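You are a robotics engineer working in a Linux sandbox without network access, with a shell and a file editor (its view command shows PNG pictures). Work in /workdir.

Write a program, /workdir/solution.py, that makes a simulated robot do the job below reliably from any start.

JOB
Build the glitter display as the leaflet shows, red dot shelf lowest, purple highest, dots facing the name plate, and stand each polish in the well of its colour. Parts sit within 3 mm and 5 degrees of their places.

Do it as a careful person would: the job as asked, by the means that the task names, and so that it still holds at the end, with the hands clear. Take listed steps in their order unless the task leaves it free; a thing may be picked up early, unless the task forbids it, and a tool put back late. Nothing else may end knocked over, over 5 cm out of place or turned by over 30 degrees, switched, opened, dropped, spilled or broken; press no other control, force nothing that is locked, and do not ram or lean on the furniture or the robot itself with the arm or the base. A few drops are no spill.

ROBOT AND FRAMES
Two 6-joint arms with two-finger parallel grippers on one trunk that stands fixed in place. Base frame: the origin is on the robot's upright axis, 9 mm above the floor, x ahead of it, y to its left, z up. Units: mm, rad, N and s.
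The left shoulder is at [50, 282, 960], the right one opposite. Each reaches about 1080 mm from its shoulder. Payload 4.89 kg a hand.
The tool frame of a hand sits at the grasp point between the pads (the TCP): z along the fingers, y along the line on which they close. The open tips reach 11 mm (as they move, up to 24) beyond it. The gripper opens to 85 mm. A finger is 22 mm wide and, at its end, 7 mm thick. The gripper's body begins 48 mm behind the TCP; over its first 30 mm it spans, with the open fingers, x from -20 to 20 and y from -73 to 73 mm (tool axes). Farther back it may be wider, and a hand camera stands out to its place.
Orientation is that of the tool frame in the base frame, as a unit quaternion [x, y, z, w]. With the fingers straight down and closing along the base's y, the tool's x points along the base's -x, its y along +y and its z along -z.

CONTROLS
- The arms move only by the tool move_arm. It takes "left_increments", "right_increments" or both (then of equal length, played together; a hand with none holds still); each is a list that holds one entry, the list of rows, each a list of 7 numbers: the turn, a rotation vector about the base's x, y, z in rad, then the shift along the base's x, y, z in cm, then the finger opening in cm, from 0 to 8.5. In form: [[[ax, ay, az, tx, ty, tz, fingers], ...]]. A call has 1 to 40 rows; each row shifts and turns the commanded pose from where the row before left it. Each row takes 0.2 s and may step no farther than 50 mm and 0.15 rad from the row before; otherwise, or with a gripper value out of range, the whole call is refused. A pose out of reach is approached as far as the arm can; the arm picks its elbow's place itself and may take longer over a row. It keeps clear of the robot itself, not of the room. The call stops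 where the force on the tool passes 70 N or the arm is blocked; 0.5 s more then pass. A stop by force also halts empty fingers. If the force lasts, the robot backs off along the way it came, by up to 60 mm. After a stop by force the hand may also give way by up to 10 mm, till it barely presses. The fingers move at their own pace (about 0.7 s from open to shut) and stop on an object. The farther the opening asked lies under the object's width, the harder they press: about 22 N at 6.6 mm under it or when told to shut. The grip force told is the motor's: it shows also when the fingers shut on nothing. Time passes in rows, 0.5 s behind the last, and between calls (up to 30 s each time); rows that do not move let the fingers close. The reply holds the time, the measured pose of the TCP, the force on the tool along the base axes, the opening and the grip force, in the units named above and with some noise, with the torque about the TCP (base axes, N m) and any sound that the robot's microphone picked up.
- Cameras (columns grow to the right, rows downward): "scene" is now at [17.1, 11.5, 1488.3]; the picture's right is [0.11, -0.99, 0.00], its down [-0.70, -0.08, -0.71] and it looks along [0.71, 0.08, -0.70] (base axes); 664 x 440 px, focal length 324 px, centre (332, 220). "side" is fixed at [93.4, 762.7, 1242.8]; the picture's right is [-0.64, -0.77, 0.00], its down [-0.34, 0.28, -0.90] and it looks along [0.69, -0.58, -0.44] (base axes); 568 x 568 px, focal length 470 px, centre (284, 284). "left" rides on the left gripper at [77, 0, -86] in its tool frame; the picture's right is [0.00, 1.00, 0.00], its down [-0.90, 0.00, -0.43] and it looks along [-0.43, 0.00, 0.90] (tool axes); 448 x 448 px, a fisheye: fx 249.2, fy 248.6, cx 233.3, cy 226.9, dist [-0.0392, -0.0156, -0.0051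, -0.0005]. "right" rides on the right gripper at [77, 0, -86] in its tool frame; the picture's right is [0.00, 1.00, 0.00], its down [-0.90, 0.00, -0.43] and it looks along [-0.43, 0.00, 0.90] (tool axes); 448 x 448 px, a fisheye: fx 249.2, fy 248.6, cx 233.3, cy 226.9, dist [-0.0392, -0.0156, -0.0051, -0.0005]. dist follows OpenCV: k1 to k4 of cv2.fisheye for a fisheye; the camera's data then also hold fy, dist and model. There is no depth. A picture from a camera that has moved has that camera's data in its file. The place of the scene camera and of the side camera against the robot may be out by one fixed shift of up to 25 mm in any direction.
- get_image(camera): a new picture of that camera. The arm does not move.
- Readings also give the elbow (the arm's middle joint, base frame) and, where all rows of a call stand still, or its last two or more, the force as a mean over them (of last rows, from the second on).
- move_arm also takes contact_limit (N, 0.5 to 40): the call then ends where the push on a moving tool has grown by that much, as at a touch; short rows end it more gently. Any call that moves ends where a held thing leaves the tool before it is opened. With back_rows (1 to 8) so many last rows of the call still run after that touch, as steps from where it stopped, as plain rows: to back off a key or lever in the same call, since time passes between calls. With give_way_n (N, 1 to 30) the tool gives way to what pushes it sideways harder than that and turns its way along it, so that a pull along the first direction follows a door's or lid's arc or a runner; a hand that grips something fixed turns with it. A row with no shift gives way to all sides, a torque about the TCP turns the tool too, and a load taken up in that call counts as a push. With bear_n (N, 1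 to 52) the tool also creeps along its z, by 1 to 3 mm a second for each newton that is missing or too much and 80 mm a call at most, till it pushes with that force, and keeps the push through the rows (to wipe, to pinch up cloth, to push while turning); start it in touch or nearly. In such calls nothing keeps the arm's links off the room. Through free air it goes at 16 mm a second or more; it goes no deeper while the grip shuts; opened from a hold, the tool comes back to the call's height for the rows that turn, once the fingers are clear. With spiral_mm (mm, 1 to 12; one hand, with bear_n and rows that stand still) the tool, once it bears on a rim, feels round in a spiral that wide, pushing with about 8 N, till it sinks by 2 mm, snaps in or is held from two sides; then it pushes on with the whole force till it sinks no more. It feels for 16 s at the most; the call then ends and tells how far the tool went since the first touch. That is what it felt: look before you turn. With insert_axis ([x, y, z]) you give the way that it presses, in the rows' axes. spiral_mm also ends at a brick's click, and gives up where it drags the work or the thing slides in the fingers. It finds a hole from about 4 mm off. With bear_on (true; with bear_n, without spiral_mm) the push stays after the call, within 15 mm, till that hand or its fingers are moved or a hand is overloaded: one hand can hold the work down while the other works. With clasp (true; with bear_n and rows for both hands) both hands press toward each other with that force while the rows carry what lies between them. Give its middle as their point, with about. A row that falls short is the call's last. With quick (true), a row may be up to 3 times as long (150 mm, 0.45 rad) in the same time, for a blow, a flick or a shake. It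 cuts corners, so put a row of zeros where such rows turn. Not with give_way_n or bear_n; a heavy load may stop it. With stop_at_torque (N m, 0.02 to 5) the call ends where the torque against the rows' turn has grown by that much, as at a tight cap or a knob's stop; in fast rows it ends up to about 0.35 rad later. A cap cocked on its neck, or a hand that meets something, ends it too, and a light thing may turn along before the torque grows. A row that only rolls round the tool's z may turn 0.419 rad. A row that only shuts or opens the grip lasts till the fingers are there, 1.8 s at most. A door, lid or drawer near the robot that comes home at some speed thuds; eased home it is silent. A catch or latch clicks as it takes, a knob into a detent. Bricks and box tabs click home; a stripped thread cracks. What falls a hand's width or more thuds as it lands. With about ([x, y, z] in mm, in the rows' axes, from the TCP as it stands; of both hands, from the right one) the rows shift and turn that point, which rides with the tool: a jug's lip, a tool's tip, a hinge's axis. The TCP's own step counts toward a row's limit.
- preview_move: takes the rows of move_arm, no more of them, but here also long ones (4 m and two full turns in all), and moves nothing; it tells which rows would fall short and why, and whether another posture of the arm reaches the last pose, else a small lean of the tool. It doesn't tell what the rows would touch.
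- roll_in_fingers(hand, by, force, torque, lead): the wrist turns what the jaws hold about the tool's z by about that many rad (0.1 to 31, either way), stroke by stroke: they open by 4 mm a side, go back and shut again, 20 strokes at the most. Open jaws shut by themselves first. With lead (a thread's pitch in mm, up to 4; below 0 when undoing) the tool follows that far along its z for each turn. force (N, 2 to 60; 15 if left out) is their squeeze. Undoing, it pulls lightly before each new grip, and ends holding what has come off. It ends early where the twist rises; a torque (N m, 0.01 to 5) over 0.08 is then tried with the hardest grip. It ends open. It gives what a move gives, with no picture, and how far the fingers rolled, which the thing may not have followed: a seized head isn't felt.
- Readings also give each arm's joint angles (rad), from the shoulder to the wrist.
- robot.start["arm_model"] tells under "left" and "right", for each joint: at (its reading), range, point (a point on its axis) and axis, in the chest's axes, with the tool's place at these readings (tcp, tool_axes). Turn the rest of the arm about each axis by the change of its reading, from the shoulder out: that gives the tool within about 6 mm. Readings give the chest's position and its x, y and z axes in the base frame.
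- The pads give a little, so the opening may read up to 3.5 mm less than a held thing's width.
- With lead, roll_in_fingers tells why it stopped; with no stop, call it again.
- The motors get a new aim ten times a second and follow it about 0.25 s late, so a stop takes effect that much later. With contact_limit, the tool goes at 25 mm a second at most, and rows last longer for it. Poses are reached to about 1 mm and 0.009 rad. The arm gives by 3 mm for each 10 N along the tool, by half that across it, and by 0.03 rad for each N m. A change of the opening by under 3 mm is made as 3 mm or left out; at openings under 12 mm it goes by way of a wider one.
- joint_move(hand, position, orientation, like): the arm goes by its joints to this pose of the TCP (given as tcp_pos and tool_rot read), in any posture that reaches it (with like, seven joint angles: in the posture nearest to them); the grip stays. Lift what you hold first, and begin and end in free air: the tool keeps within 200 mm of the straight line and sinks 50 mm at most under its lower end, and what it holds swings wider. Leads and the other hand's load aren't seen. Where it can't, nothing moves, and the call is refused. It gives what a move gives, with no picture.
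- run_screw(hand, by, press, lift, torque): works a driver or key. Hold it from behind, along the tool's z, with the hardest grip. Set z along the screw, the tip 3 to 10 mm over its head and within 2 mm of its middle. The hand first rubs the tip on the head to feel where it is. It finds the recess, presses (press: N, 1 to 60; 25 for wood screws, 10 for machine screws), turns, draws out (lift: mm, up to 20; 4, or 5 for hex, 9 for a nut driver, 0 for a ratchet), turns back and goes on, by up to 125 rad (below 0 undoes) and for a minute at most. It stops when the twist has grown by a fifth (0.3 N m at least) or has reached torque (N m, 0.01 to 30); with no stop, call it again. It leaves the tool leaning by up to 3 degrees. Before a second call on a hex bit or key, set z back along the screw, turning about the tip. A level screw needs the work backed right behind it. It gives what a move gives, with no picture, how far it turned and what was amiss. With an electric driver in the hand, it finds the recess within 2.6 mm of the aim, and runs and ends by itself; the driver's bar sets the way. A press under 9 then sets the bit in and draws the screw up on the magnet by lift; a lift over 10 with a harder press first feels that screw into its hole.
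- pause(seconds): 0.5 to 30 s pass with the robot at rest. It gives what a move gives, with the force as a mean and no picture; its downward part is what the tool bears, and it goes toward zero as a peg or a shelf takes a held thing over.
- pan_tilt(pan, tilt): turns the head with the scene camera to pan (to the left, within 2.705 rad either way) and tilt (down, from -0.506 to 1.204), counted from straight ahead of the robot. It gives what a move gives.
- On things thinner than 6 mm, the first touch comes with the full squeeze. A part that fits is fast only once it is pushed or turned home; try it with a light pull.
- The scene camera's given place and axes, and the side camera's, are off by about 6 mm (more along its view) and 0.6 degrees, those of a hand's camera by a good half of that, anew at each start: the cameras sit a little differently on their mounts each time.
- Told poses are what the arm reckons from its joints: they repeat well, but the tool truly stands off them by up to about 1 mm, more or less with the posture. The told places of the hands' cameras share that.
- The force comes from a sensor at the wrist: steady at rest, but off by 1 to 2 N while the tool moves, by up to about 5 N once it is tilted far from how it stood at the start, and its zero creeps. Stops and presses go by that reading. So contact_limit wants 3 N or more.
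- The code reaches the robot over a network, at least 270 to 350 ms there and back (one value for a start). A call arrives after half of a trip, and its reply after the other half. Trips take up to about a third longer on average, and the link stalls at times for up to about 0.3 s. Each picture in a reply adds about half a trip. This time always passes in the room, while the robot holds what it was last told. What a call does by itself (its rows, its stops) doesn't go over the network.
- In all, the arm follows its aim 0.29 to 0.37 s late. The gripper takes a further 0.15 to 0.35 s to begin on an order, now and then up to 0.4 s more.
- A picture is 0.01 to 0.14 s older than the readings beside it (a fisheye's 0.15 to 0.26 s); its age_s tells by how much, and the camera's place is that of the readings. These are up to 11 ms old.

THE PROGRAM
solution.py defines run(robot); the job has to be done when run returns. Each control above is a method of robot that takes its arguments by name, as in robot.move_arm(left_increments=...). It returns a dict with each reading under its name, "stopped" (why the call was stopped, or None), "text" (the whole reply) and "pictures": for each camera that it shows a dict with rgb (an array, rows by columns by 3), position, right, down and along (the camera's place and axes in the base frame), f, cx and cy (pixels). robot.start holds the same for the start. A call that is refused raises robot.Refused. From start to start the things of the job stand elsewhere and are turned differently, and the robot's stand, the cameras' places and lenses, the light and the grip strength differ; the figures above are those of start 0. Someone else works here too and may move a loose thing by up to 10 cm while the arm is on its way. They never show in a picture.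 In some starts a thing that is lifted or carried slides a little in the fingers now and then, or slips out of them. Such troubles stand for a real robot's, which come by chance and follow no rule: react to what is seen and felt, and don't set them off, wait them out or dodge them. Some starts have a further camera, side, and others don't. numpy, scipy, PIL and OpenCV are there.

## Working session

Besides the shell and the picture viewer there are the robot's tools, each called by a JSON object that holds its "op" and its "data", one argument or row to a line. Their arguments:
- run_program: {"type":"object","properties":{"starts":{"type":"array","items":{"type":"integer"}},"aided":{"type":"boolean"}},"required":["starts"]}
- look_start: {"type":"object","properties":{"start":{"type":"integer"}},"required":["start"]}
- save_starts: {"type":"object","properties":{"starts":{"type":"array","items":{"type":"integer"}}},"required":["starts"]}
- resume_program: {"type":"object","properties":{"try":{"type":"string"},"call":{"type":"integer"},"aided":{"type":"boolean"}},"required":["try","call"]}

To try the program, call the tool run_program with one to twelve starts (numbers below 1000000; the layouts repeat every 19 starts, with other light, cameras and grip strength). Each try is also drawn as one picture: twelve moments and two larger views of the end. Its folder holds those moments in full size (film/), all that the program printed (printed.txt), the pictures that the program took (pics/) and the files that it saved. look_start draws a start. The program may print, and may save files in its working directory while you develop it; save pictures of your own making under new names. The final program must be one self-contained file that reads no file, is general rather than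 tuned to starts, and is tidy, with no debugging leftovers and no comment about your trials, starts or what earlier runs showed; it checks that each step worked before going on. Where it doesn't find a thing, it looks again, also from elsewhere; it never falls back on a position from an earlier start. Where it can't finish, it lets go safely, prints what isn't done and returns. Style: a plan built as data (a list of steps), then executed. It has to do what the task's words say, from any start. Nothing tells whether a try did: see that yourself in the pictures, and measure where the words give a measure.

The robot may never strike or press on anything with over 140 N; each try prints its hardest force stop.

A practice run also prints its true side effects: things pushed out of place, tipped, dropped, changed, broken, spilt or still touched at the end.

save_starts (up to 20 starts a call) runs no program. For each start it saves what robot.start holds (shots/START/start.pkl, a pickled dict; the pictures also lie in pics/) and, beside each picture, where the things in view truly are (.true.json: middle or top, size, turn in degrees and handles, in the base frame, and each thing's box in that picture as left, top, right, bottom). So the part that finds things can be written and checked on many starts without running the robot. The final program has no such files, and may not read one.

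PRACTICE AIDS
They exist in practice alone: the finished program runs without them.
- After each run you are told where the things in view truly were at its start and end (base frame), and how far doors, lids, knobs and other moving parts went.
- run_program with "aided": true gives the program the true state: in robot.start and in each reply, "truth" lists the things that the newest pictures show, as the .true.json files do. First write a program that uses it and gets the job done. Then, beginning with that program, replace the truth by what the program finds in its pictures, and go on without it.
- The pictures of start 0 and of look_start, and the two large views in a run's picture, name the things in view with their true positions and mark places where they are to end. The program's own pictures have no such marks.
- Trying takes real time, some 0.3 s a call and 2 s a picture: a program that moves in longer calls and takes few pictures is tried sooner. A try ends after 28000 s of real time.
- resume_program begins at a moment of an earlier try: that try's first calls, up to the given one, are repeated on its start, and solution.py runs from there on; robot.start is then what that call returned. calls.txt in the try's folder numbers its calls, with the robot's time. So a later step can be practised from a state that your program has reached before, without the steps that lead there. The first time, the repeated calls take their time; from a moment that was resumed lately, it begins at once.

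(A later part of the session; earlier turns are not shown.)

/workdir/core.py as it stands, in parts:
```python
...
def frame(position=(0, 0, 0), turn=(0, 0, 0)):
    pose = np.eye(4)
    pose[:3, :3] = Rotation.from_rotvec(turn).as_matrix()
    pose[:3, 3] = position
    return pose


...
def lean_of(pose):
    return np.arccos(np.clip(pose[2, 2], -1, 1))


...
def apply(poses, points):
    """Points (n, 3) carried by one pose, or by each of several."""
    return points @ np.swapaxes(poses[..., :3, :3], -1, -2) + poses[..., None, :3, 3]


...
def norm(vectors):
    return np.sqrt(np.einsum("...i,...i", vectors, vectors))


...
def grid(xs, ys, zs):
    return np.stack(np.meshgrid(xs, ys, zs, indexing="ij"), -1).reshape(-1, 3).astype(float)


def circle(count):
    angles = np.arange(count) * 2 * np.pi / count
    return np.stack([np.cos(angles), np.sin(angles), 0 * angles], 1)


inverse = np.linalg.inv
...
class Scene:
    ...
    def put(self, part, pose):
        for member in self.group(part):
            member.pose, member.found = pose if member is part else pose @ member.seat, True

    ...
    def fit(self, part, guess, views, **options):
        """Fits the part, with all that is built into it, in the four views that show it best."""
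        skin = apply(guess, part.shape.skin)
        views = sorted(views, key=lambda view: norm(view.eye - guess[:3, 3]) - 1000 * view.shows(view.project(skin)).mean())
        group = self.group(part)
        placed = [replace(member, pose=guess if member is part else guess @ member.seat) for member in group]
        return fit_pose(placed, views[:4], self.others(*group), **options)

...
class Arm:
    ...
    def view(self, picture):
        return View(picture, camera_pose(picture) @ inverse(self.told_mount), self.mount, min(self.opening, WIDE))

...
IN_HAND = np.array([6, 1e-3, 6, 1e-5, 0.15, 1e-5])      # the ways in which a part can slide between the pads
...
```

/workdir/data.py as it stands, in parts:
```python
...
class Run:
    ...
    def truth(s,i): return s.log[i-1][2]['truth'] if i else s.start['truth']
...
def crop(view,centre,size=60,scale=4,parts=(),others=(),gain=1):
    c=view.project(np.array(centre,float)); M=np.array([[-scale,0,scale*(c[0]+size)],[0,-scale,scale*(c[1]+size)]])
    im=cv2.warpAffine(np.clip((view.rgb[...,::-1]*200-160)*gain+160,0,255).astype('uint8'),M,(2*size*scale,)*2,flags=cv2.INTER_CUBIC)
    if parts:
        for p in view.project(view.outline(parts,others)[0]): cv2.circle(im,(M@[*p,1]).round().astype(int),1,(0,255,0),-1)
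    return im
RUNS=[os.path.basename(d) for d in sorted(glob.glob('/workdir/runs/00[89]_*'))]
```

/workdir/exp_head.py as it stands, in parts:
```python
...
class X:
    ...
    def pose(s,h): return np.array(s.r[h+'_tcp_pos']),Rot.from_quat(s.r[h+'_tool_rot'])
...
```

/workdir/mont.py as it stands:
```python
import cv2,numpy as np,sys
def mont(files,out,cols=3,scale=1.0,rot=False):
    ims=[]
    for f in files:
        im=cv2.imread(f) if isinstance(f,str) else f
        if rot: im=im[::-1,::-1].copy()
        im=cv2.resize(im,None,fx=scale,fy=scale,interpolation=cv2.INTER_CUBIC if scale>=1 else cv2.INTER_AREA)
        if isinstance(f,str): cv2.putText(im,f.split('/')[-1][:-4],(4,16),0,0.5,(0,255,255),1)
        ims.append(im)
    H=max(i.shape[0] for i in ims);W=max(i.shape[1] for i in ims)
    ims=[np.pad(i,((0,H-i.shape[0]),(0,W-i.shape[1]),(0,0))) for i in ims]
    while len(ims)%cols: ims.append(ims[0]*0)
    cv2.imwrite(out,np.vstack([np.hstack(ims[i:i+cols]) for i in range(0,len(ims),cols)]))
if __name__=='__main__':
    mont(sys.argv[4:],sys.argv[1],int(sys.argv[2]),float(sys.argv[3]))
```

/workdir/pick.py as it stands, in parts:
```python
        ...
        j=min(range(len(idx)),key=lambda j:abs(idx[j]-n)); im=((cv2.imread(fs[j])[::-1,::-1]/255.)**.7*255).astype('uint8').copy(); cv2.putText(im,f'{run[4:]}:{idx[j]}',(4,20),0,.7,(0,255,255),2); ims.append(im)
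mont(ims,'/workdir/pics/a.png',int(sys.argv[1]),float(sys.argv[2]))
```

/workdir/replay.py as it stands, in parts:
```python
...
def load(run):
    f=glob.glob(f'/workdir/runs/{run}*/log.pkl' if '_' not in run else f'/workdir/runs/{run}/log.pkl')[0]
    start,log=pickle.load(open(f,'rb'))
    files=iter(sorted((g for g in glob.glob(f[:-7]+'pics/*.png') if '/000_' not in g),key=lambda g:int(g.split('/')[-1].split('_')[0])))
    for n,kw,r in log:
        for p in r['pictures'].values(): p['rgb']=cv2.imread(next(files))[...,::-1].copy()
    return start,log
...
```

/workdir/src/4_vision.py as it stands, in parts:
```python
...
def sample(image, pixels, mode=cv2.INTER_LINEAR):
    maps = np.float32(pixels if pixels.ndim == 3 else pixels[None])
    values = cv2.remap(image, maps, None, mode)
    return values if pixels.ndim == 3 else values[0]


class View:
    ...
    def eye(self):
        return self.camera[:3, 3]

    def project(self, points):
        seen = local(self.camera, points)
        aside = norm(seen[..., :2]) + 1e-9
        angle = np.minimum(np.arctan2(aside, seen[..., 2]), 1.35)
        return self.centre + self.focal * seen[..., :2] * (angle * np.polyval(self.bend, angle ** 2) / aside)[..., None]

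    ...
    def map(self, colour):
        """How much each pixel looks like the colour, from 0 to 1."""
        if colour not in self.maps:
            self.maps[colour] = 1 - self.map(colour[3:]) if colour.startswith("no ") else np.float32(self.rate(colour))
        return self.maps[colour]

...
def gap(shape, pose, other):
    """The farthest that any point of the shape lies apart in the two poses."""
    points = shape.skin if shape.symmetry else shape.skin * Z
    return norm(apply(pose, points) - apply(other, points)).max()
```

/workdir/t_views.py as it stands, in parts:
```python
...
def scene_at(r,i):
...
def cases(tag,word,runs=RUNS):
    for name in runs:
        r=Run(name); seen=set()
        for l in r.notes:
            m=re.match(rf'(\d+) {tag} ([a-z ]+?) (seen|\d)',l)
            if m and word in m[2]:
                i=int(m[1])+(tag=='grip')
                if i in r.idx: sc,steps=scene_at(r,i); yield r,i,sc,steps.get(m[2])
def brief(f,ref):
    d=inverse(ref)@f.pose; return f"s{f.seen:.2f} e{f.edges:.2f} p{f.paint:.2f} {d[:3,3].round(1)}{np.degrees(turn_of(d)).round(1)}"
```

```bash
cd /workdir && grep -c "paint_in" src/*.py; sed -i 's/{tag} (\[a-z \]+) (seen/{tag} ([a-z ]+?) (seen/' t_views.py && grep -n "re.match(rf" t_views.py && cat > t_plate.py <<'E'
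from t_views import *
for r,i,sc,st in cases('cmp','plate'):
    p=st.part; v=r.view(i); out=[]
    for off in ((0,0,0),(8,0,0),(-8,0,0),(20,0,0),(0,6,0)):
        f=sc.fit(p,p.pose@frame(off),[v]); out.append(brief(f,p.pose) if not any(off) else f'{f.score:.2f}/{gap(p.shape,f.pose,p.pose):.0f}')
    print(r.name,i,*out)
for r,i,sc,st in cases('grip','plate'):
    p=st.part; out=[]
    for j in (i,[j for j in r.idx+[0] if j>i or j==0][0]):
        if not j: continue
        v=r.view(j); sc,s=scene_at(r,j); p=s['name plate'].part
        f=sc.fit(p,p.pose,[v],freedom=IN_HAND,pivot=v.tool@frame(13*Z),reaches=(12,9,7,5,3,2,2)); out.append(brief(f,p.pose))
    print(r.name,i,*out)
E
timeout 550 python3 t_plate.py
```

```text
src/1_geometry.py:0
src/2_shapes.py:1
src/3_hand.py:0
src/4_vision.py:3
src/5_scene.py:0
src/6_arm.py:0
src/7_planner.py:0
src/8_plan.py:0
src/9_job.py:0
23:            m=re.match(rf'(\d+) {tag} ([a-z ]+?) (seen|\d)',l)
008_start11 303 s1.00 e0.84 p1.00 [-0.4 -0.  -0.3][-0.   0.   0.2] 0.87/0 0.87/1 0.74/7 0.87/1
008_start12 302 s1.00 e0.92 p1.00 [ 0.3  0.8 -0.5][ 0.  -0.   0.5] 0.94/2 0.82/3 0.44/15 0.94/1
008_start15 438 s1.00 e0.89 p0.91 [ 0.5 -0.4 -0.1][-0.  -0.   0.4] 0.81/1 0.58/11 0.42/22 0.54/1
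008_start15 450 s1.00 e0.73 p0.90 [-0.1 -0.3 -0.1][ 0.  -0.   0.6] 0.66/1 0.65/6 0.65/13 0.25/4
008_start16 271 s1.00 e1.00 p0.97 [ 0.3  0.  -0. ][-0.  -0.  -0.2] 0.97/0 0.96/0 0.68/5 0.94/0
008_start16 335 s1.00 e1.00 p0.99 [4.  0.8 0.3][ 0.   0.  -0.4] 0.99/4 0.64/3 0.59/20 0.99/4
008_start16 347 s1.00 e0.90 p0.97 [-0.  -0.4 -0.2][-0.  -0.   0.8] 0.69/4 0.69/6 0.34/21 0.19/14
008_start2 269 s1.00 e0.98 p1.00 [-0.7 -0.2 -0.1][ 0.   0.  -0.4] 0.59/12 0.70/8 0.57/16 0.97/1
008_start3 263 s1.00 e0.91 p1.00 [ 1.  -0.2  0.5][-0.  -0.   0.1] 0.91/1 0.72/6 0.60/6 0.91/1
008_start4 301 s1.00 e0.92 p1.00 [ 0.6 -0.2  0.1][-0.  -0.  -0.2] 0.92/1 0.71/2 0.68/8 0.91/1
008_start5 355 s1.00 e0.79 p1.00 [-0.5  0.6  0. ][ 0.  -0.   0.5] 0.86/1 0.78/2 0.60/16 0.81/1
008_start6 278 s1.00 e0.51 p0.86 [ 0.8 -0.1 -0.1][-0.  -0.   0.4] 0.58/11 0.44/1 0.52/19 0.52/3
008_start6 290 s1.00 e0.98 p1.00 [ 0.1 -0.3 -0.7][ 0.  -0.  -0.2] 0.98/1 0.68/7 0.52/21 0.08/13
008_start6 292 s1.00 e0.98 p0.99 [ 0.1 -0.2 -0.4][-0.  -0.  -0.1] 0.97/1 0.70/5 0.53/20 0.01/14
008_start7 336 s1.00 e0.93 p0.96 [ 0.5  0.8 -0.6][-0.  -0.  -0.3] 0.89/1 0.42/10 0.50/20 0.89/1
008_start9 272 s1.00 e1.00 p1.00 [ 0.5  0.1 -0.1][ 0.   0.  -0.2] 0.74/7 0.63/8 0.63/17 1.00/1
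009_start10 585 s1.00 e0.59 p0.98 [-4.6 -0.9 -0.1][-0.  -0.   0.1] 0.98/1 0.57/5 0.67/4 0.01/13
009_start13 691 s1.00 e0.93 p0.96 [-0.6 -0.  -0.2][-0.  0. -0.] 0.58/8 0.90/1 0.53/16 0.16/14
009_start8 627 s1.00 e0.93 p0.98 [-0.8  0.6 -0.6][-0.   0.  -0.3] 0.56/8 0.91/1 0.51/18 0.91/1
008_start11 307 s0.79 e0.70 p0.49 [ 1.2  0.  -8.4][-0.   2.5  0. ] s0.78 e0.90 p0.17 [0.5 0.  0.5][ 0.  -0.2  0. ]
008_start12 306 s0.78 e0.39 p0.62 [-2.1  0.  -3.5][ 0.   3.1 -0. ] s0.75 e0.85 p0.36 [ 1.2 -0.   1.3][-0.  -1.1 -0. ]
008_start15 442 s0.69 e0.39 p0.40 [ 0.3 -1.7 10.2][-0.  -0.3 -0. ] s0.68 e0.38 p0.56 [ 3.   2.1 13.6][-0.1 -4.9  0.8]
008_start15 454 s0.43 e0.93 p0.22 [ 0.8 -0.   1. ][0.  0.5 0. ] s0.41 e0.85 p0.31 [ 1.1 -0.   2.9][-0.  -2.9 -0. ]
008_start16 275 s0.78 e0.73 p0.50 [ 1.6  0.  -1.1][ 0.  -0.2  0. ] s0.78 e0.76 p0.28 [0.6 0.  0.1][-0.  -1.3  0. ]
008_start16 339 s0.54 e0.85 p0.58 [ 4.8 -0.   3.3][-0.  -1.4 -0. ] s0.62 e0.87 p0.83 [ 2.8 -0.1 -3.9][ 0.  -4.5  0.1]
008_start16 351 s0.78 e0.55 p0.42 [-0.8  0.  -2. ][0.  0.6 0. ] s0.78 e0.57 p0.28 [ 1.7 -0.   2.7][-0.  -1.4 -0. ]
008_start2 273 s0.67 e0.86 p0.54 [-0.6  0.   1.8][ 0.   2.4 -0.1] s0.67 e0.18 p0.13 [-0.   0.1  3.3][ 0.   1.5 -0. ]
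008_start3 267 s0.72 e0.14 p0.51 [  3.3 -11.2 -17.1][-0.3 11.7 -7.7] s0.65 e0.49 p0.39 [0.4 0.  0.2][-0.   1.8 -0.1]
008_start4 305 s0.78 e0.86 p0.57 [1.6 0.  0.1][-0.   0.3  0. ] s1.00 e0.82 p0.30 [ 0.1 -0.2  0.8][-1.9 -0.   0.3]
008_start5 359 s0.62 e0.56 p0.86 [ 2.4  0.  -4.5][ 0.  -4.4  0. ] s0.62 e0.67 p0.46 [ 2.5 -0.1 -4. ][ 0.  -4.2  0.1]
008_start6 282 s0.76 e0.30 p0.52 [-0.1 -0.4 -1.2][-0.   5.6 -1.8] s0.78 e0.53 p0.36 [-1.4  0.   1.2][ 0.   1.4 -0. ]
008_start6 296 s0.67 e0.89 p0.52 [ 0.1  0.  -0.8][ 0. -0. -0.] s0.75 e0.55 p0.06 [ 3.3 -0.   6.9][-0.1 -6.9 -0. ]
008_start7 340 s0.67 e0.79 p0.52 [-0.   0.  -1.6][0.  0.3 0. ] s0.67 e0.75 p0.21 [-0.8 -0.  -3. ][ 0.   2.1 -0. ]
008_start9 276 s0.67 e0.86 p0.75 [-0.2  0.  -0.7][0.  0.6 0. ] s0.67 e1.00 p0.20 [-0.1  0.  -1.1][-0.   1.2  0. ]
009_start10 589 s0.78 e0.53 p0.69 [ 0.4 -0.   1.6][0.  1.3 0. ] s0.76 e0.35 p0.21 [-0.3  0.   0.7][-0.  -0.3 -0. ]
009_start13 695 s0.67 e0.89 p0.68 [-0.4  0.  -0.8][ 0.   0.4 -0. ] s0.67 e1.00 p0.16 [-0.4 -0.  -0.9][-0.  -0.4  0. ]
009_start8 631 s0.67 e0.64 p0.58 [ 0.7  0.  -5. ][-0.  -4.5 -0. ] s0.67 e0.64 p0.16 [-0.8  0.   3.4][-0.   3.2 -0. ]
```

```bash
cd /workdir && python3 - <<'E'
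from t_views import *
from mont import mont
ims=[]
for r,i,sc,st in cases('cmp','plate',['008_start15','008_start6','009_start10','008_start9']):
    p=st.part; v=r.view(i); ims.append(crop(v,apply(p.pose,np.array([[0,0,30]]))[0],90,3,[p],gain=2.5)[:,150:390])
    v.rgb=np.repeat(v.map('white')[...,None],3,2); ims.append(crop(v,apply(p.pose,np.array([[0,0,30]]))[0],90,3)[:,150:390])
mont(ims[::2]+ims[1::2],'pics/a.png',7,1)
E
```

```text
(no output)
```

View /workdir/pics/a.png

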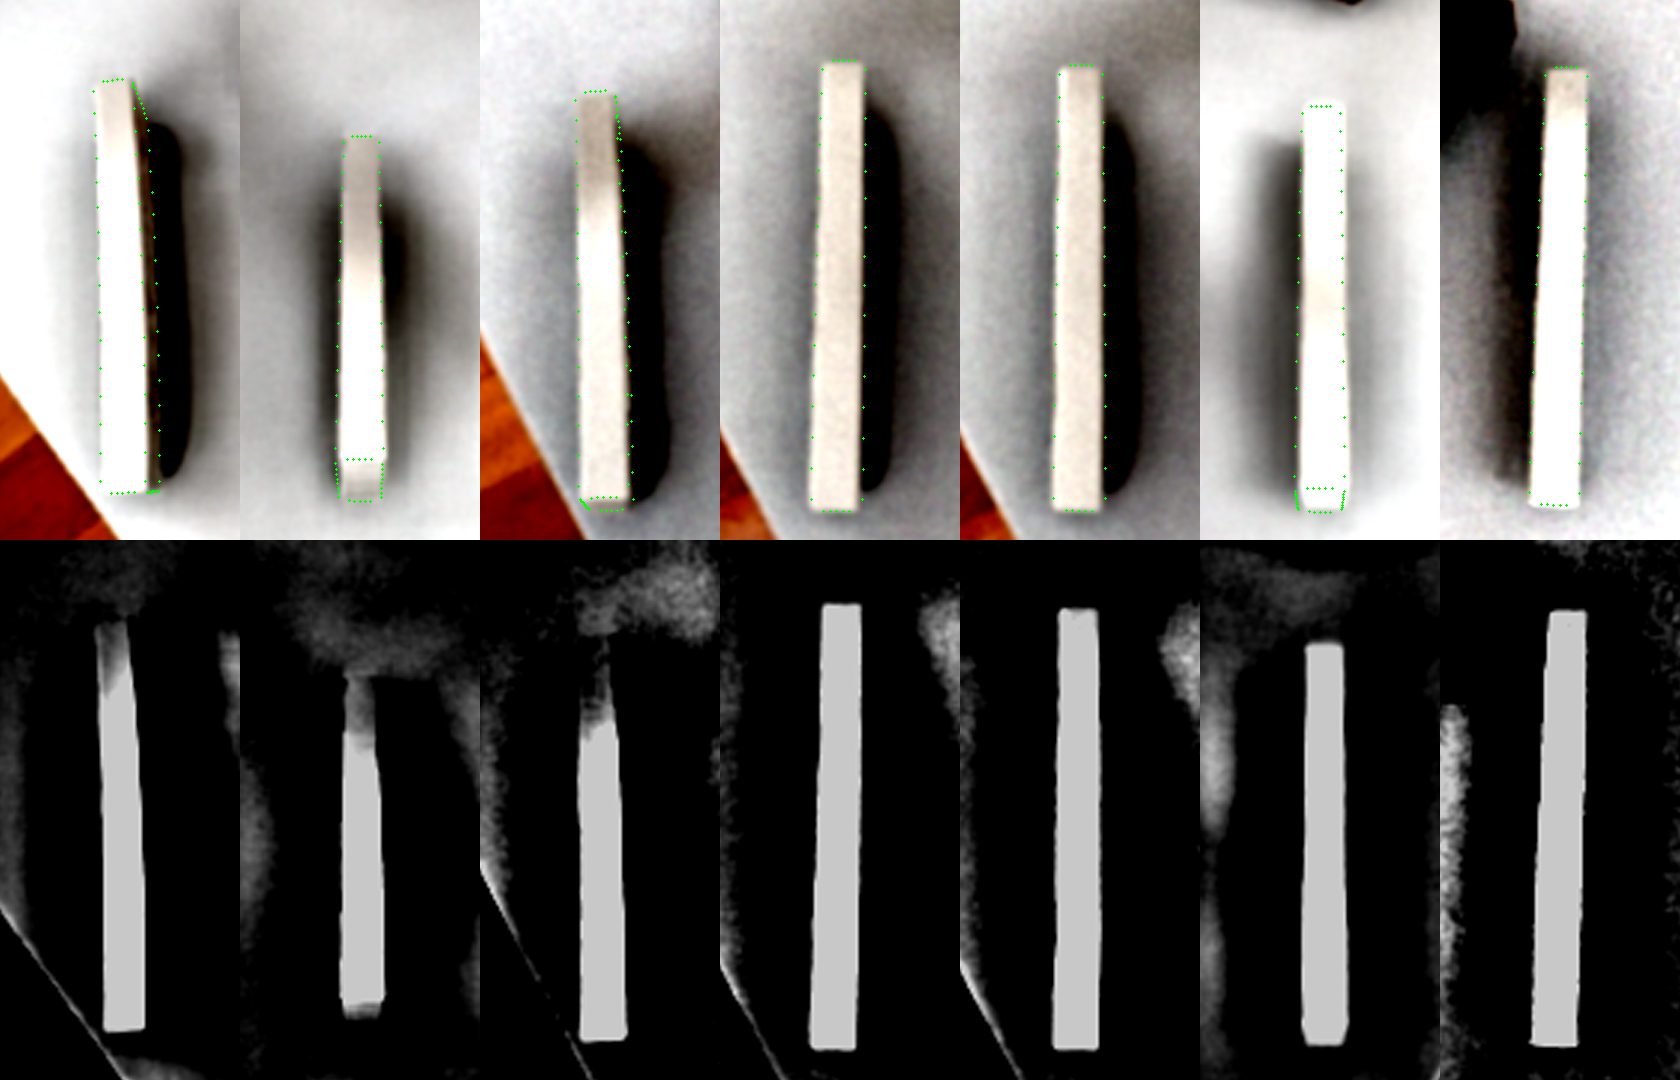

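```bash
cd /workdir && python3 - <<'E'
from t_views import *
for r,i,sc,st in cases('cmp','plate'):
    p=st.part; v=r.view(i); L=np.log(cv2.GaussianBlur(v.rgb,(0,0),0.8)+0.05); w=L[...,0]-L[...,2]
    tb=v.map('table'); ar=cv2.blur(w*tb,(61,61))/(cv2.blur(tb,(61,61))+1e-3); w=w-ar
    a=sample(w,v.project(apply(p.pose,grid(np.linspace(-56,56,20),[-2,2],[30])))); b=sample(w,v.project(apply(p.pose,np.r_[grid(np.linspace(-70,70,20),[-12,12,-20,20],[30]),grid([-66,66],[-3,0,3],[30])])))
    print(r.name,i,np.percentile(a*100,[5,50]),np.percentile(b*100,[50,90]),end=' | ')
E
```

```text
008_start11 303 [1.1 2. ] [-0.5  7.2] | 008_start12 302 [0.5 1.2] [-0.4 11.9] | 008_start15 438 [0.4 0.7] [-0.5 15.7] | 008_start15 450 [1.4 2.3] [-0.5  1.6] | 008_start16 271 [1.  2.1] [-0.6 13.3] | 008_start16 335 [-0.6  0.3] [ 26.6 101.1] | 008_start16 347 [0.  1.3] [-0.5  7.5] | 008_start2 269 [0.8 1.2] [-0.5  7.3] | 008_start3 263 [0.2 1.3] [-0.7  4.8] | 008_start4 301 [0. 1.] [-0.3 26.4] | 008_start5 355 [1.1 1.6] [-0.6 11.2] | 008_start6 278 [1.2 1.9] [-0.8 12. ] | 008_start6 290 [2.1 2.5] [-0.5  5.1] | 008_start6 292 [1.8 2.4] [-0.6  5. ] | 008_start7 336 [0.6 1.6] [-0.3 17.8] | 008_start9 272 [0.9 1.8] [-0.3  2.7] | 009_start10 585 [1.9 2.3] [-0.6  0.2] | 009_start13 691 [0.6 1.5] [-0.5  7.8] | 009_start8 627 [0.8 1.4] [-0.1  7.3] | 
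```

```bash
cd /workdir && cat > t_seat.py <<'E'
from t_views import *
SNUG=np.array([0.3,0.3,0.2,1e-4,1e-4,0.003])
def cocked(shape):
    low,high=shape.skin.min(0),shape.skin.max(0)
    ways=circle(6) if not shape.symmetry else [s*np.eye(3)[np.argmax(high[:2])] for s in(1,-1)]
    half=high[:2].max(); out=[]
    for w in ways: out.append(frame(3*w)@frame(-half*w)@frame(turn=4/half*np.cross(w,Z))@frame(half*w))
    return out
S=defaultdict(list)
for r,i,sc,st in cases('seated','',RUNS[int(sys.argv[1])::2]):
    p=st.part; v=r.view(i)
    if p.seat is None: continue
    f=sc.fit(sc.plinth,sc.plinth.pose,[v]); sc.put(sc.plinth,f.pose); S['plinth'].append((f.score,0,f'{r.name}:{i}'))
    a=sc.fit(p,p.pose,[v],freedom=SNUG,reaches=(3,2,2)); b=max(sc.fit(p,p.pose@c,[v],freedom=SNUG,reaches=(3,2,2)).edges for c in cocked(p.shape))
    S[p.kind].append((a.edges-b,a.score,f'{r.name}:{i} {p.name[:4]} {a.edges:.2f}/{b:.2f}'))
for k,v in S.items():
    v.sort(); print(k,len(v),np.percentile([x[0] for x in v],[5,25,50]).round(2).tolist(),np.percentile([x[1] for x in v],[0,5,50]).round(2).tolist(),[x[2] for x in v[:4]])
E
(timeout 560 python3 t_seat.py 0 > /tmp/a0 & timeout 560 python3 t_seat.py 1 > /tmp/a1; wait); cat /tmp/a0 /tmp/a1
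```

```text
plinth 115 [0.5, 0.6, 0.71] [0.0, 0.0, 0.0] ['008_start16:215', '008_start16:268', '008_start16:228', '009_start13:767']
cheek 16 [0.01, 0.17, 0.19] [0.6, 0.61, 0.86] ['008_start0:48 left 0.68/0.85', '008_start16:68 righ 0.87/0.79', '009_start13:320 righ 0.89/0.76', '008_start5:126 righ 0.93/0.77']
shelf 24 [0.11, 0.2, 0.26] [0.63, 0.66, 0.82] ['008_start3:124 purp 0.63/0.54', '009_start8:411 purp 0.81/0.70', '008_start3:111 gold 0.78/0.64', '008_start12:142 red  0.76/0.62']
polish 69 [0.13, 0.26, 0.35] [0.25, 0.29, 0.56] ['008_start3:235 navy 0.42/0.40', '008_start3:248 silv 0.38/0.28', '008_start12:287 silv 0.44/0.34', '008_start12:261 gold 0.45/0.33']
plate 6 [-0.02, 0.0, 0.04] [0.65, 0.66, 0.8] ['008_start5:369 name 0.85/0.88', '008_start7:355 name 1.00/1.00', '008_start16:364 name 1.00/1.00', '009_start13:767 name 1.00/0.93']
plinth 109 [0.45, 0.59, 0.68] [0.0, 0.0, 0.0] ['009_start10:540', '008_start11:261', '008_start15:465', '008_start2:282']
cheek 14 [0.11, 0.15, 0.19] [0.75, 0.76, 0.82] ['008_start6:82 righ 0.79/0.71', '008_start9:95 righ 0.82/0.69', '008_start6:69 left 0.84/0.71', '008_start15:101 righ 0.92/0.77']
shelf 21 [0.17, 0.21, 0.27] [0.67, 0.71, 0.83] ['008_start11:83 red  0.88/0.72', '008_start2:68 red  0.82/0.64', '009_start10:389 red  0.79/0.60', '008_start9:136 purp 0.85/0.65']
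polish 69 [0.12, 0.21, 0.31] [0.27, 0.36, 0.57] ['009_start10:460 teal 0.47/0.48', '008_start2:267 red  0.50/0.50', '008_start11:301 red  0.49/0.37', '008_start9:188 blac 0.68/0.56']
plate 5 [-0.0, 0.0, 0.09] [0.49, 0.53, 0.8] ['008_start15:465 name 0.70/0.71', '008_start2:282 name 1.00/1.00', '008_start9:293 name 1.00/0.91', '009_start10:720 name 1.00/0.91']
```

```bash
cd /workdir && cat > t_hand.py <<'E'
from t_views import *
S=defaultdict(list)
for r,i,sc,st in cases('grip','he',RUNS[int(sys.argv[1])::2]):
    p=st.part; v=r.view(i)
    if p.kind=='cheek': p=min(sc.parts[1:3],key=lambda q:norm((q.pose-v.tool)[:3,3]))
    if p.pose is None: continue
    L=X if p.kind=='shelf' else Y
    for off in (0,15,-15,35,-35,60):
        f=sc.fit(p,p.pose@frame(off*L),[v],freedom=IN_HAND,pivot=v.tool@frame(10*Z),reaches=(12,9,7,5,3,2,2))
        g=sc.fit(p,p.pose@frame(off*L),[v])
        S[p.kind,abs(off)].append((f.edges,f.score,gap(p.shape,f.pose,p.pose@frame(off*L)),g.edges,g.score,gap(p.shape,g.pose,p.pose@frame(off*L))))
for k,v in sorted(S.items()): print(k,len(v),np.percentile(v,[0,10,50,90,100],axis=0).T.round(2).tolist())
E
(timeout 560 python3 t_hand.py 0 > /tmp/a0 & timeout 560 python3 t_hand.py 1 > /tmp/a1; wait); cat /tmp/a0; grep ", 0)" /tmp/a1; python3 - <<'E'
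from data import *
r=Run('008_start0'); print([[t for t in r.truth(i) if 'cheek' in t['name'] and t['centre'][2]>785][:1] for i in r.idx if 48<=i<=75:=1] if 0 else [(i,t['centre'],t['tilt']) for i in r.idx if 48<=i<=90 for t in r.truth(i) if 'cheek' in t['name'] and t['centre'][1]>200])
E
```

```text
('cheek', 0) 21 [[0.24, 0.36, 0.58, 0.84, 0.94], [0.24, 0.27, 0.49, 0.75, 0.85], [0.37, 0.45, 1.33, 3.49, 5.33], [0.76, 0.8, 0.91, 0.95, 0.97], [0.45, 0.56, 0.72, 0.9, 0.94], [0.43, 0.68, 1.12, 1.54, 2.02]]
('cheek', 15) 42 [[0.07, 0.17, 0.29, 0.6, 0.93], [0.01, 0.01, 0.15, 0.42, 0.6], [4.29, 9.13, 16.49, 24.3, 35.27], [0.19, 0.24, 0.41, 0.57, 0.78], [0.0, 0.01, 0.16, 0.36, 0.46], [0.96, 2.38, 6.58, 11.59, 13.58]]
('cheek', 35) 42 [[0.06, 0.11, 0.18, 0.29, 0.46], [0.0, 0.0, 0.02, 0.09, 0.44], [2.05, 7.77, 25.01, 52.1, 99.08], [0.14, 0.17, 0.22, 0.32, 0.41], [0.0, 0.01, 0.02, 0.08, 0.19], [0.9, 1.9, 4.84, 11.92, 17.43]]
('cheek', 60) 21 [[0.1, 0.13, 0.29, 0.58, 0.62], [0.0, 0.01, 0.1, 0.37, 0.5], [4.59, 11.46, 32.21, 45.24, 55.72], [0.02, 0.1, 0.19, 0.31, 0.42], [0.01, 0.01, 0.01, 0.05, 0.2], [1.73, 2.55, 4.61, 8.03, 10.57]]
('shelf', 0) 18 [[0.48, 0.56, 0.67, 0.83, 0.89], [0.47, 0.5, 0.63, 0.82, 0.89], [0.68, 0.91, 1.9, 2.79, 3.39], [0.67, 0.75, 0.84, 0.86, 0.87], [0.59, 0.66, 0.8, 0.85, 0.86], [0.63, 0.74, 1.27, 1.77, 1.89]]
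('shelf', 15) 36 [[0.09, 0.16, 0.32, 0.72, 0.77], [0.05, 0.07, 0.3, 0.71, 0.74], [2.67, 5.97, 11.7, 14.54, 15.5], [0.24, 0.28, 0.34, 0.4, 0.47], [0.03, 0.07, 0.12, 0.25, 0.44], [0.62, 1.1, 2.26, 5.6, 13.79]]
('shelf', 35) 36 [[0.07, 0.14, 0.22, 0.28, 0.31], [0.0, 0.0, 0.0, 0.0, 0.02], [1.84, 2.97, 5.36, 11.12, 16.61], [0.24, 0.29, 0.32, 0.36, 0.37], [0.0, 0.0, 0.0, 0.0, 0.01], [0.62, 1.22, 2.1, 3.72, 5.65]]
('shelf', 60) 18 [[0.12, 0.22, 0.3, 0.36, 0.42], [0.0, 0.0, 0.0, 0.0, 0.0], [2.7, 4.59, 6.36, 9.29, 10.12], [0.24, 0.26, 0.33, 0.37, 0.47], [0.0, 0.0, 0.0, 0.01, 0.01], [0.81, 1.08, 2.18, 3.57, 4.94]]
('cheek', 0) 16 [[0.39, 0.4, 0.7, 0.93, 0.97], [0.26, 0.33, 0.56, 0.87, 0.89], [0.67, 1.17, 2.42, 3.74, 7.84], [0.75, 0.83, 0.89, 0.97, 0.98], [0.45, 0.53, 0.8, 0.87, 0.92], [0.45, 0.73, 1.02, 1.39, 1.66]]
('shelf', 0) 17 [[0.36, 0.55, 0.67, 0.84, 0.91], [0.01, 0.44, 0.67, 0.8, 0.87], [0.81, 1.29, 1.97, 4.5, 7.05], [0.72, 0.75, 0.82, 0.88, 0.9], [0.02, 0.66, 0.79, 0.86, 0.9], [0.48, 0.71, 1.4, 1.74, 2.02]]  File "<stdin>", line 2
    r=Run('008_start0'); print([[t for t in r.truth(i) if 'cheek' in t['name'] and t['centre'][2]>785][:1] for i in r.idx if 48<=i<=75:=1] if 0 else [(i,t['centre'],t['tilt']) for i in r.idx if 48<=i<=90 for t in r.truth(i) if 'cheek' in t['name'] and t['centre'][1]>200])
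                                                                                                                                      ^^
SyntaxError: invalid syntax
```

```bash
cd /workdir && cat > t_hand2.py <<'E'
from t_views import *
S=defaultdict(list)
for r,i,sc,st in cases('grip','',RUNS[int(sys.argv[1])::2]):
    p=st.part; v=r.view(i); nx=[j for j in r.idx if j>i]
    if p.kind=='cheek': p=min(sc.parts[1:3],key=lambda q:norm((q.pose-v.tool)[:3,3]))
    if p.pose is None or lean_of(p.pose)>0.01 or not nx or not any(l.startswith(f'{nx[0]} hand') for l in r.notes): continue
    w=r.view(nx[0]); held=inverse(v.tool)@p.pose; held[1,3]=0 if p.kind!='cheek' or abs(held[1,3])<5 else held[1,3]
    foot=p.shape.skin[p.shape.skin[:,2]<1]
    for k,(fr,re_) in enumerate([(IN_HAND,(12,9,7,5,3,2,2)),(np.array([4,.7,4,.005,.08,.01]),(12,9,7,5,3,2,2)),(np.array([1.5,.7,1.5,.005,.04,.01]),(12,9,7,5,3,2,2))]):
        f=sc.fit(p,v.tool@held,[v],freedom=fr,pivot=v.tool@frame(10*Z),reaches=re_ if k==0 else (5,3,2,2)); a=inverse(v.tool)@f.pose
        g=sc.fit(p,w.tool@a,[w],freedom=fr,pivot=w.tool@frame(10*Z),reaches=re_); b=inverse(w.tool)@g.pose
        h=sc.fit(p,w.tool@frame((3,0,4))@a,[w],freedom=fr,pivot=w.tool@frame(10*Z),reaches=re_); c=inverse(w.tool)@h.pose
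        S[p.kind,k].append((g.edges,norm(apply(a,foot)-apply(b,foot)).max(),norm(apply(a,foot)-apply(c,foot)).max()))
pickle.dump(dict(S),open(f'/tmp/S{sys.argv[1]}.pkl','wb'))
E
(timeout 560 python3 t_hand2.py 0 & timeout 560 python3 t_hand2.py 1; wait); python3 - <<'E'
import pickle,numpy as np
a,b=[pickle.load(open(f'/tmp/S{i}.pkl','rb')) for i in (0,1)]
for k in sorted(a): print(k,len(a[k]+b[k]),np.percentile(a[k]+b[k],[0,10,50,90,100],axis=0).T.round(1).tolist())
from data import *
r=Run('008_start0'); print([(i,t['centre'],t['tilt']) for i in r.idx if 48<=i<=75 for t in r.truth(i) if 'cheek' in t['name'] and t['centre'][1]>200])
E
```

```text
('cheek', 0) 28 [[0.4, 0.6, 0.7, 0.9, 0.9], [0.1, 0.3, 0.8, 3.8, 9.2], [0.2, 0.3, 0.8, 4.7, 11.4]]
('cheek', 1) 28 [[0.5, 0.7, 0.8, 0.9, 0.9], [0.2, 0.3, 1.0, 2.0, 6.2], [0.3, 0.5, 1.2, 4.4, 11.9]]
('cheek', 2) 28 [[0.6, 0.7, 0.8, 0.9, 1.0], [0.2, 0.3, 1.0, 1.9, 4.6], [0.3, 0.5, 1.5, 4.5, 11.5]]
('plate', 0) 13 [[0.8, 0.8, 0.9, 1.0, 1.0], [0.1, 1.0, 4.6, 11.6, 20.0], [0.0, 0.9, 4.9, 26.0, 28.0]]
('plate', 1) 13 [[0.8, 0.9, 1.0, 1.0, 1.0], [0.6, 0.8, 1.9, 6.6, 8.5], [0.6, 0.7, 1.5, 18.3, 25.1]]
('plate', 2) 13 [[0.8, 0.8, 0.9, 1.0, 1.0], [0.5, 0.6, 1.3, 2.5, 3.4], [0.6, 0.9, 2.1, 4.4, 12.4]]
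('polish', 0) 69 [[0.3, 0.5, 0.6, 0.9, 1.0], [0.3, 0.6, 2.7, 11.9, 17.8], [0.3, 0.6, 2.6, 9.8, 20.9]]
('polish', 1) 69 [[0.3, 0.5, 0.7, 0.9, 1.0], [0.3, 0.6, 2.3, 8.3, 14.8], [0.3, 0.7, 2.4, 8.7, 14.9]]
('polish', 2) 69 [[0.3, 0.5, 0.7, 0.8, 1.0], [0.2, 0.6, 1.7, 6.7, 10.8], [0.3, 0.6, 2.1, 6.5, 11.5]]
('shelf', 0) 34 [[0.5, 0.6, 0.7, 0.8, 0.9], [0.1, 0.2, 0.5, 2.0, 3.5], [0.1, 0.2, 0.5, 1.9, 3.5]]
('shelf', 1) 34 [[0.6, 0.7, 0.8, 0.9, 0.9], [0.1, 0.3, 0.6, 1.9, 2.9], [0.1, 0.3, 0.6, 2.0, 5.1]]
('shelf', 2) 34 [[0.6, 0.7, 0.8, 0.9, 0.9], [0.0, 0.3, 0.7, 1.9, 2.7], [0.1, 0.3, 0.7, 2.4, 2.8]]
[(48, [871.0, 229.0, 794.0], 3), (51, [871.0, 229.0, 794.0], 3), (55, [871.0, 229.0, 794.0], 3), (57, [871.0, 229.0, 794.0], 3), (74, [871.0, 229.0, 794.0], 3)]
```

```bash
cd /workdir && awk '/^547 refound/{f=1} f' runs/009_start8/notes.txt | head -14 | cut -c1-150; echo; awk '/^521 ident teal/{f=1} f' runs/009_start13/notes.txt | grep -v -E " (hand|grip|seated|insert|cmp) " | head -24 | cut -c1-150; echo;  awk '/^333 refound/{f=1} f' runs/008_start16/notes.txt | grep MOVE | cut -c1-150
```

```text
547 refound plinth True
547 MOVE gold polish left lean 6 roll -0.1>-0.0 at [0.0 0.0 63.0] cost 4.1 final False goal [720.0 -120.0 748.5]
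549 cmp gold polish seen 0.78 e 0.77 p 0.85 d[0.4 0.0 -0.1][-0.0 -0.0 1.0] T[-1.3 0.8 -0.1]
552 grip gold polish 18.6
553 hand gold polish seen 0.43 e 0.76 p 0.90 d[2.8 0.0 -3.8][-0.0 -3.5 0.0] T[-2.0 -0.2 3.5]
555 hand gold polish seen 0.64 e 0.79 p 0.90 d[2.0 -0.0 -2.9][0.0 -2.3 0.0] T[-2.2 1.6 2.3] tilt2
559 MOVE gold polish left lean 6 roll -0.0>0.1 at [0.0 0.0 63.0] cost 0.0 final True goal [908.0 230.3 819.0]
561 cmp gold polish seen 1.00 e 0.07 p 0.00 d[-0.1 -1.2 0.0][-0.0 0.0 -0.0] T[8.9 18.8 0.5]
gold polish: the gold polish is not where it was
570 refound gold polish True
570 MOVE gold polish left lean 6 roll 0.5>0.1 at [0.0 0.0 63.0] cost 0.1 final True goal [908.0 230.3 819.0]
573 cmp gold polish seen 1.00 e 0.70 p 0.81 d[0.0 0.6 -0.1][0.0 -0.0 -0.0] T[-1.1 -0.1 0.4]
576 grip gold polish 18.6
577 hand gold polish seen 0.67 e 0.73 p 0.95 d[1.1 -0.0 -2.0][-0.0 -0.1 0.0] T[-1.6 0.8 2.5]

521 ident teal polish seen 1.00 e 0.21 p 0.34 d[0.0 0.0 0.0][0.0 -0.0 0.0] T[69.2 -56.3 -96.5]
521 ident name plate seen 1.00 e 0.34 p 0.58 d[0.0 0.0 0.0][0.0 -0.0 89.6] T[382.0 480.5 1.5] y0.6
521 ident plinth seen 1.00 e 0.16 p 0.76 d[0.0 0.0 0.0][-0.0 -0.0 1.4] T[36.2 -34.2 1.5] y89.4
521 ident teal polish seen 1.00 e 0.87 p 0.92 d[0.0 0.0 96.8][1.5 1.1 -0.0] T[-1.6 1.0 0.3]
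521 ident name plate seen 1.00 e 0.45 p 0.71 d[0.0 0.0 66.6][-97.5 59.6 90.9] T[464.2 211.5 51.3] y-4.4
521 refound plinth False
543 MOVE orange polish right lean 30 roll -0.1>-0.1 at [-0.0 -0.0 63.0] cost 0.8 final True goal [926.6 -103.2 833.0]
orange polish: the plinth is not where it was
563 ident plinth seen 1.00 e 0.15 p 0.76 d[0.0 0.0 0.0][0.0 -0.0 -177.6] T[32.8 37.1 1.5] y-89.6
563 ident orange polish seen 1.00 e 0.16 p 0.31 d[0.0 0.0 0.0][0.0 -0.0 0.0] T[67.8 -29.4 -96.5]
563 ident plinth seen 1.00 e 0.15 p 0.76 d[0.0 0.0 0.0][0.0 -0.0 -177.6] T[32.8 37.1 1.5] y-89.6
563 ident orange polish seen 1.00 e 0.70 p 0.84 d[0.0 0.0 96.7][0.4 -0.7 -0.0] T[-0.0 0.7 0.2]
563 refound plinth False
585 MOVE purple polish right lean 18 roll -0.1>-0.0 at [0.0 -0.0 63.0] cost 0.4 final True goal [924.9 -49.6 833.0]
598 MOVE black polish right lean 24 roll -0.0>0.1 at [0.0 0.0 63.0] cost 0.5 final True goal [879.6 -185.8 805.0]
611 MOVE pink polish right lean 6 roll -0.0>-0.1 at [0.0 -0.0 63.0] cost 0.0 final True goal [877.8 -131.7 805.0]
624 MOVE green polish right lean 6 roll 0.1>-0.1 at [0.0 0.0 63.0] cost 0.1 final True goal [876.3 -78.6 805.0]
637 MOVE gold polish right lean 12 roll 0.1>0.0 at [0.0 0.0 63.0] cost 0.1 final True goal [874.0 -25.2 805.0]
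650 MOVE navy polish right lean 0 roll 0.1>0.1 at [0.0 0.0 63.0] cost 0.0 final True goal [829.0 -160.9 777.0]
663 MOVE silver polish right lean 0 roll -0.0>-0.1 at [0.0 0.0 63.0] cost 0.0 final True goal [827.5 -106.8 777.0]
676 MOVE red polish right lean 0 roll -0.1>-0.0 at [0.0 -0.0 63.0] cost 0.0 final True goal [825.8 -53.7 777.1]
689 MOVE name plate right lean 0 roll 1.3>-1.3 at [-26.8 -0.0 27.0] cost 9.0 final True goal [781.4 -109.3 748.6]
EXP plate A 1.3 6.5 -0.4 t 4.0 plinth 0.4 turn 0.4 []
EXP plate B 1.3 6.5 0.2 t 7.0 plinth 0.5 turn 1.1 ['the right tool went since the first touch: [1.7, -0.1, 0.0]']

333 MOVE name plate left lean 48 roll -2.9>-0.7 at [48.7 0.0 36.0] cost 25.8 final False goal [720.0 160.0 741.9]
345 MOVE name plate left lean 0 roll -1.3>0.2 at [-26.8 0.0 27.0] cost 10.5 final True goal [931.8 74.9 756.0]
```

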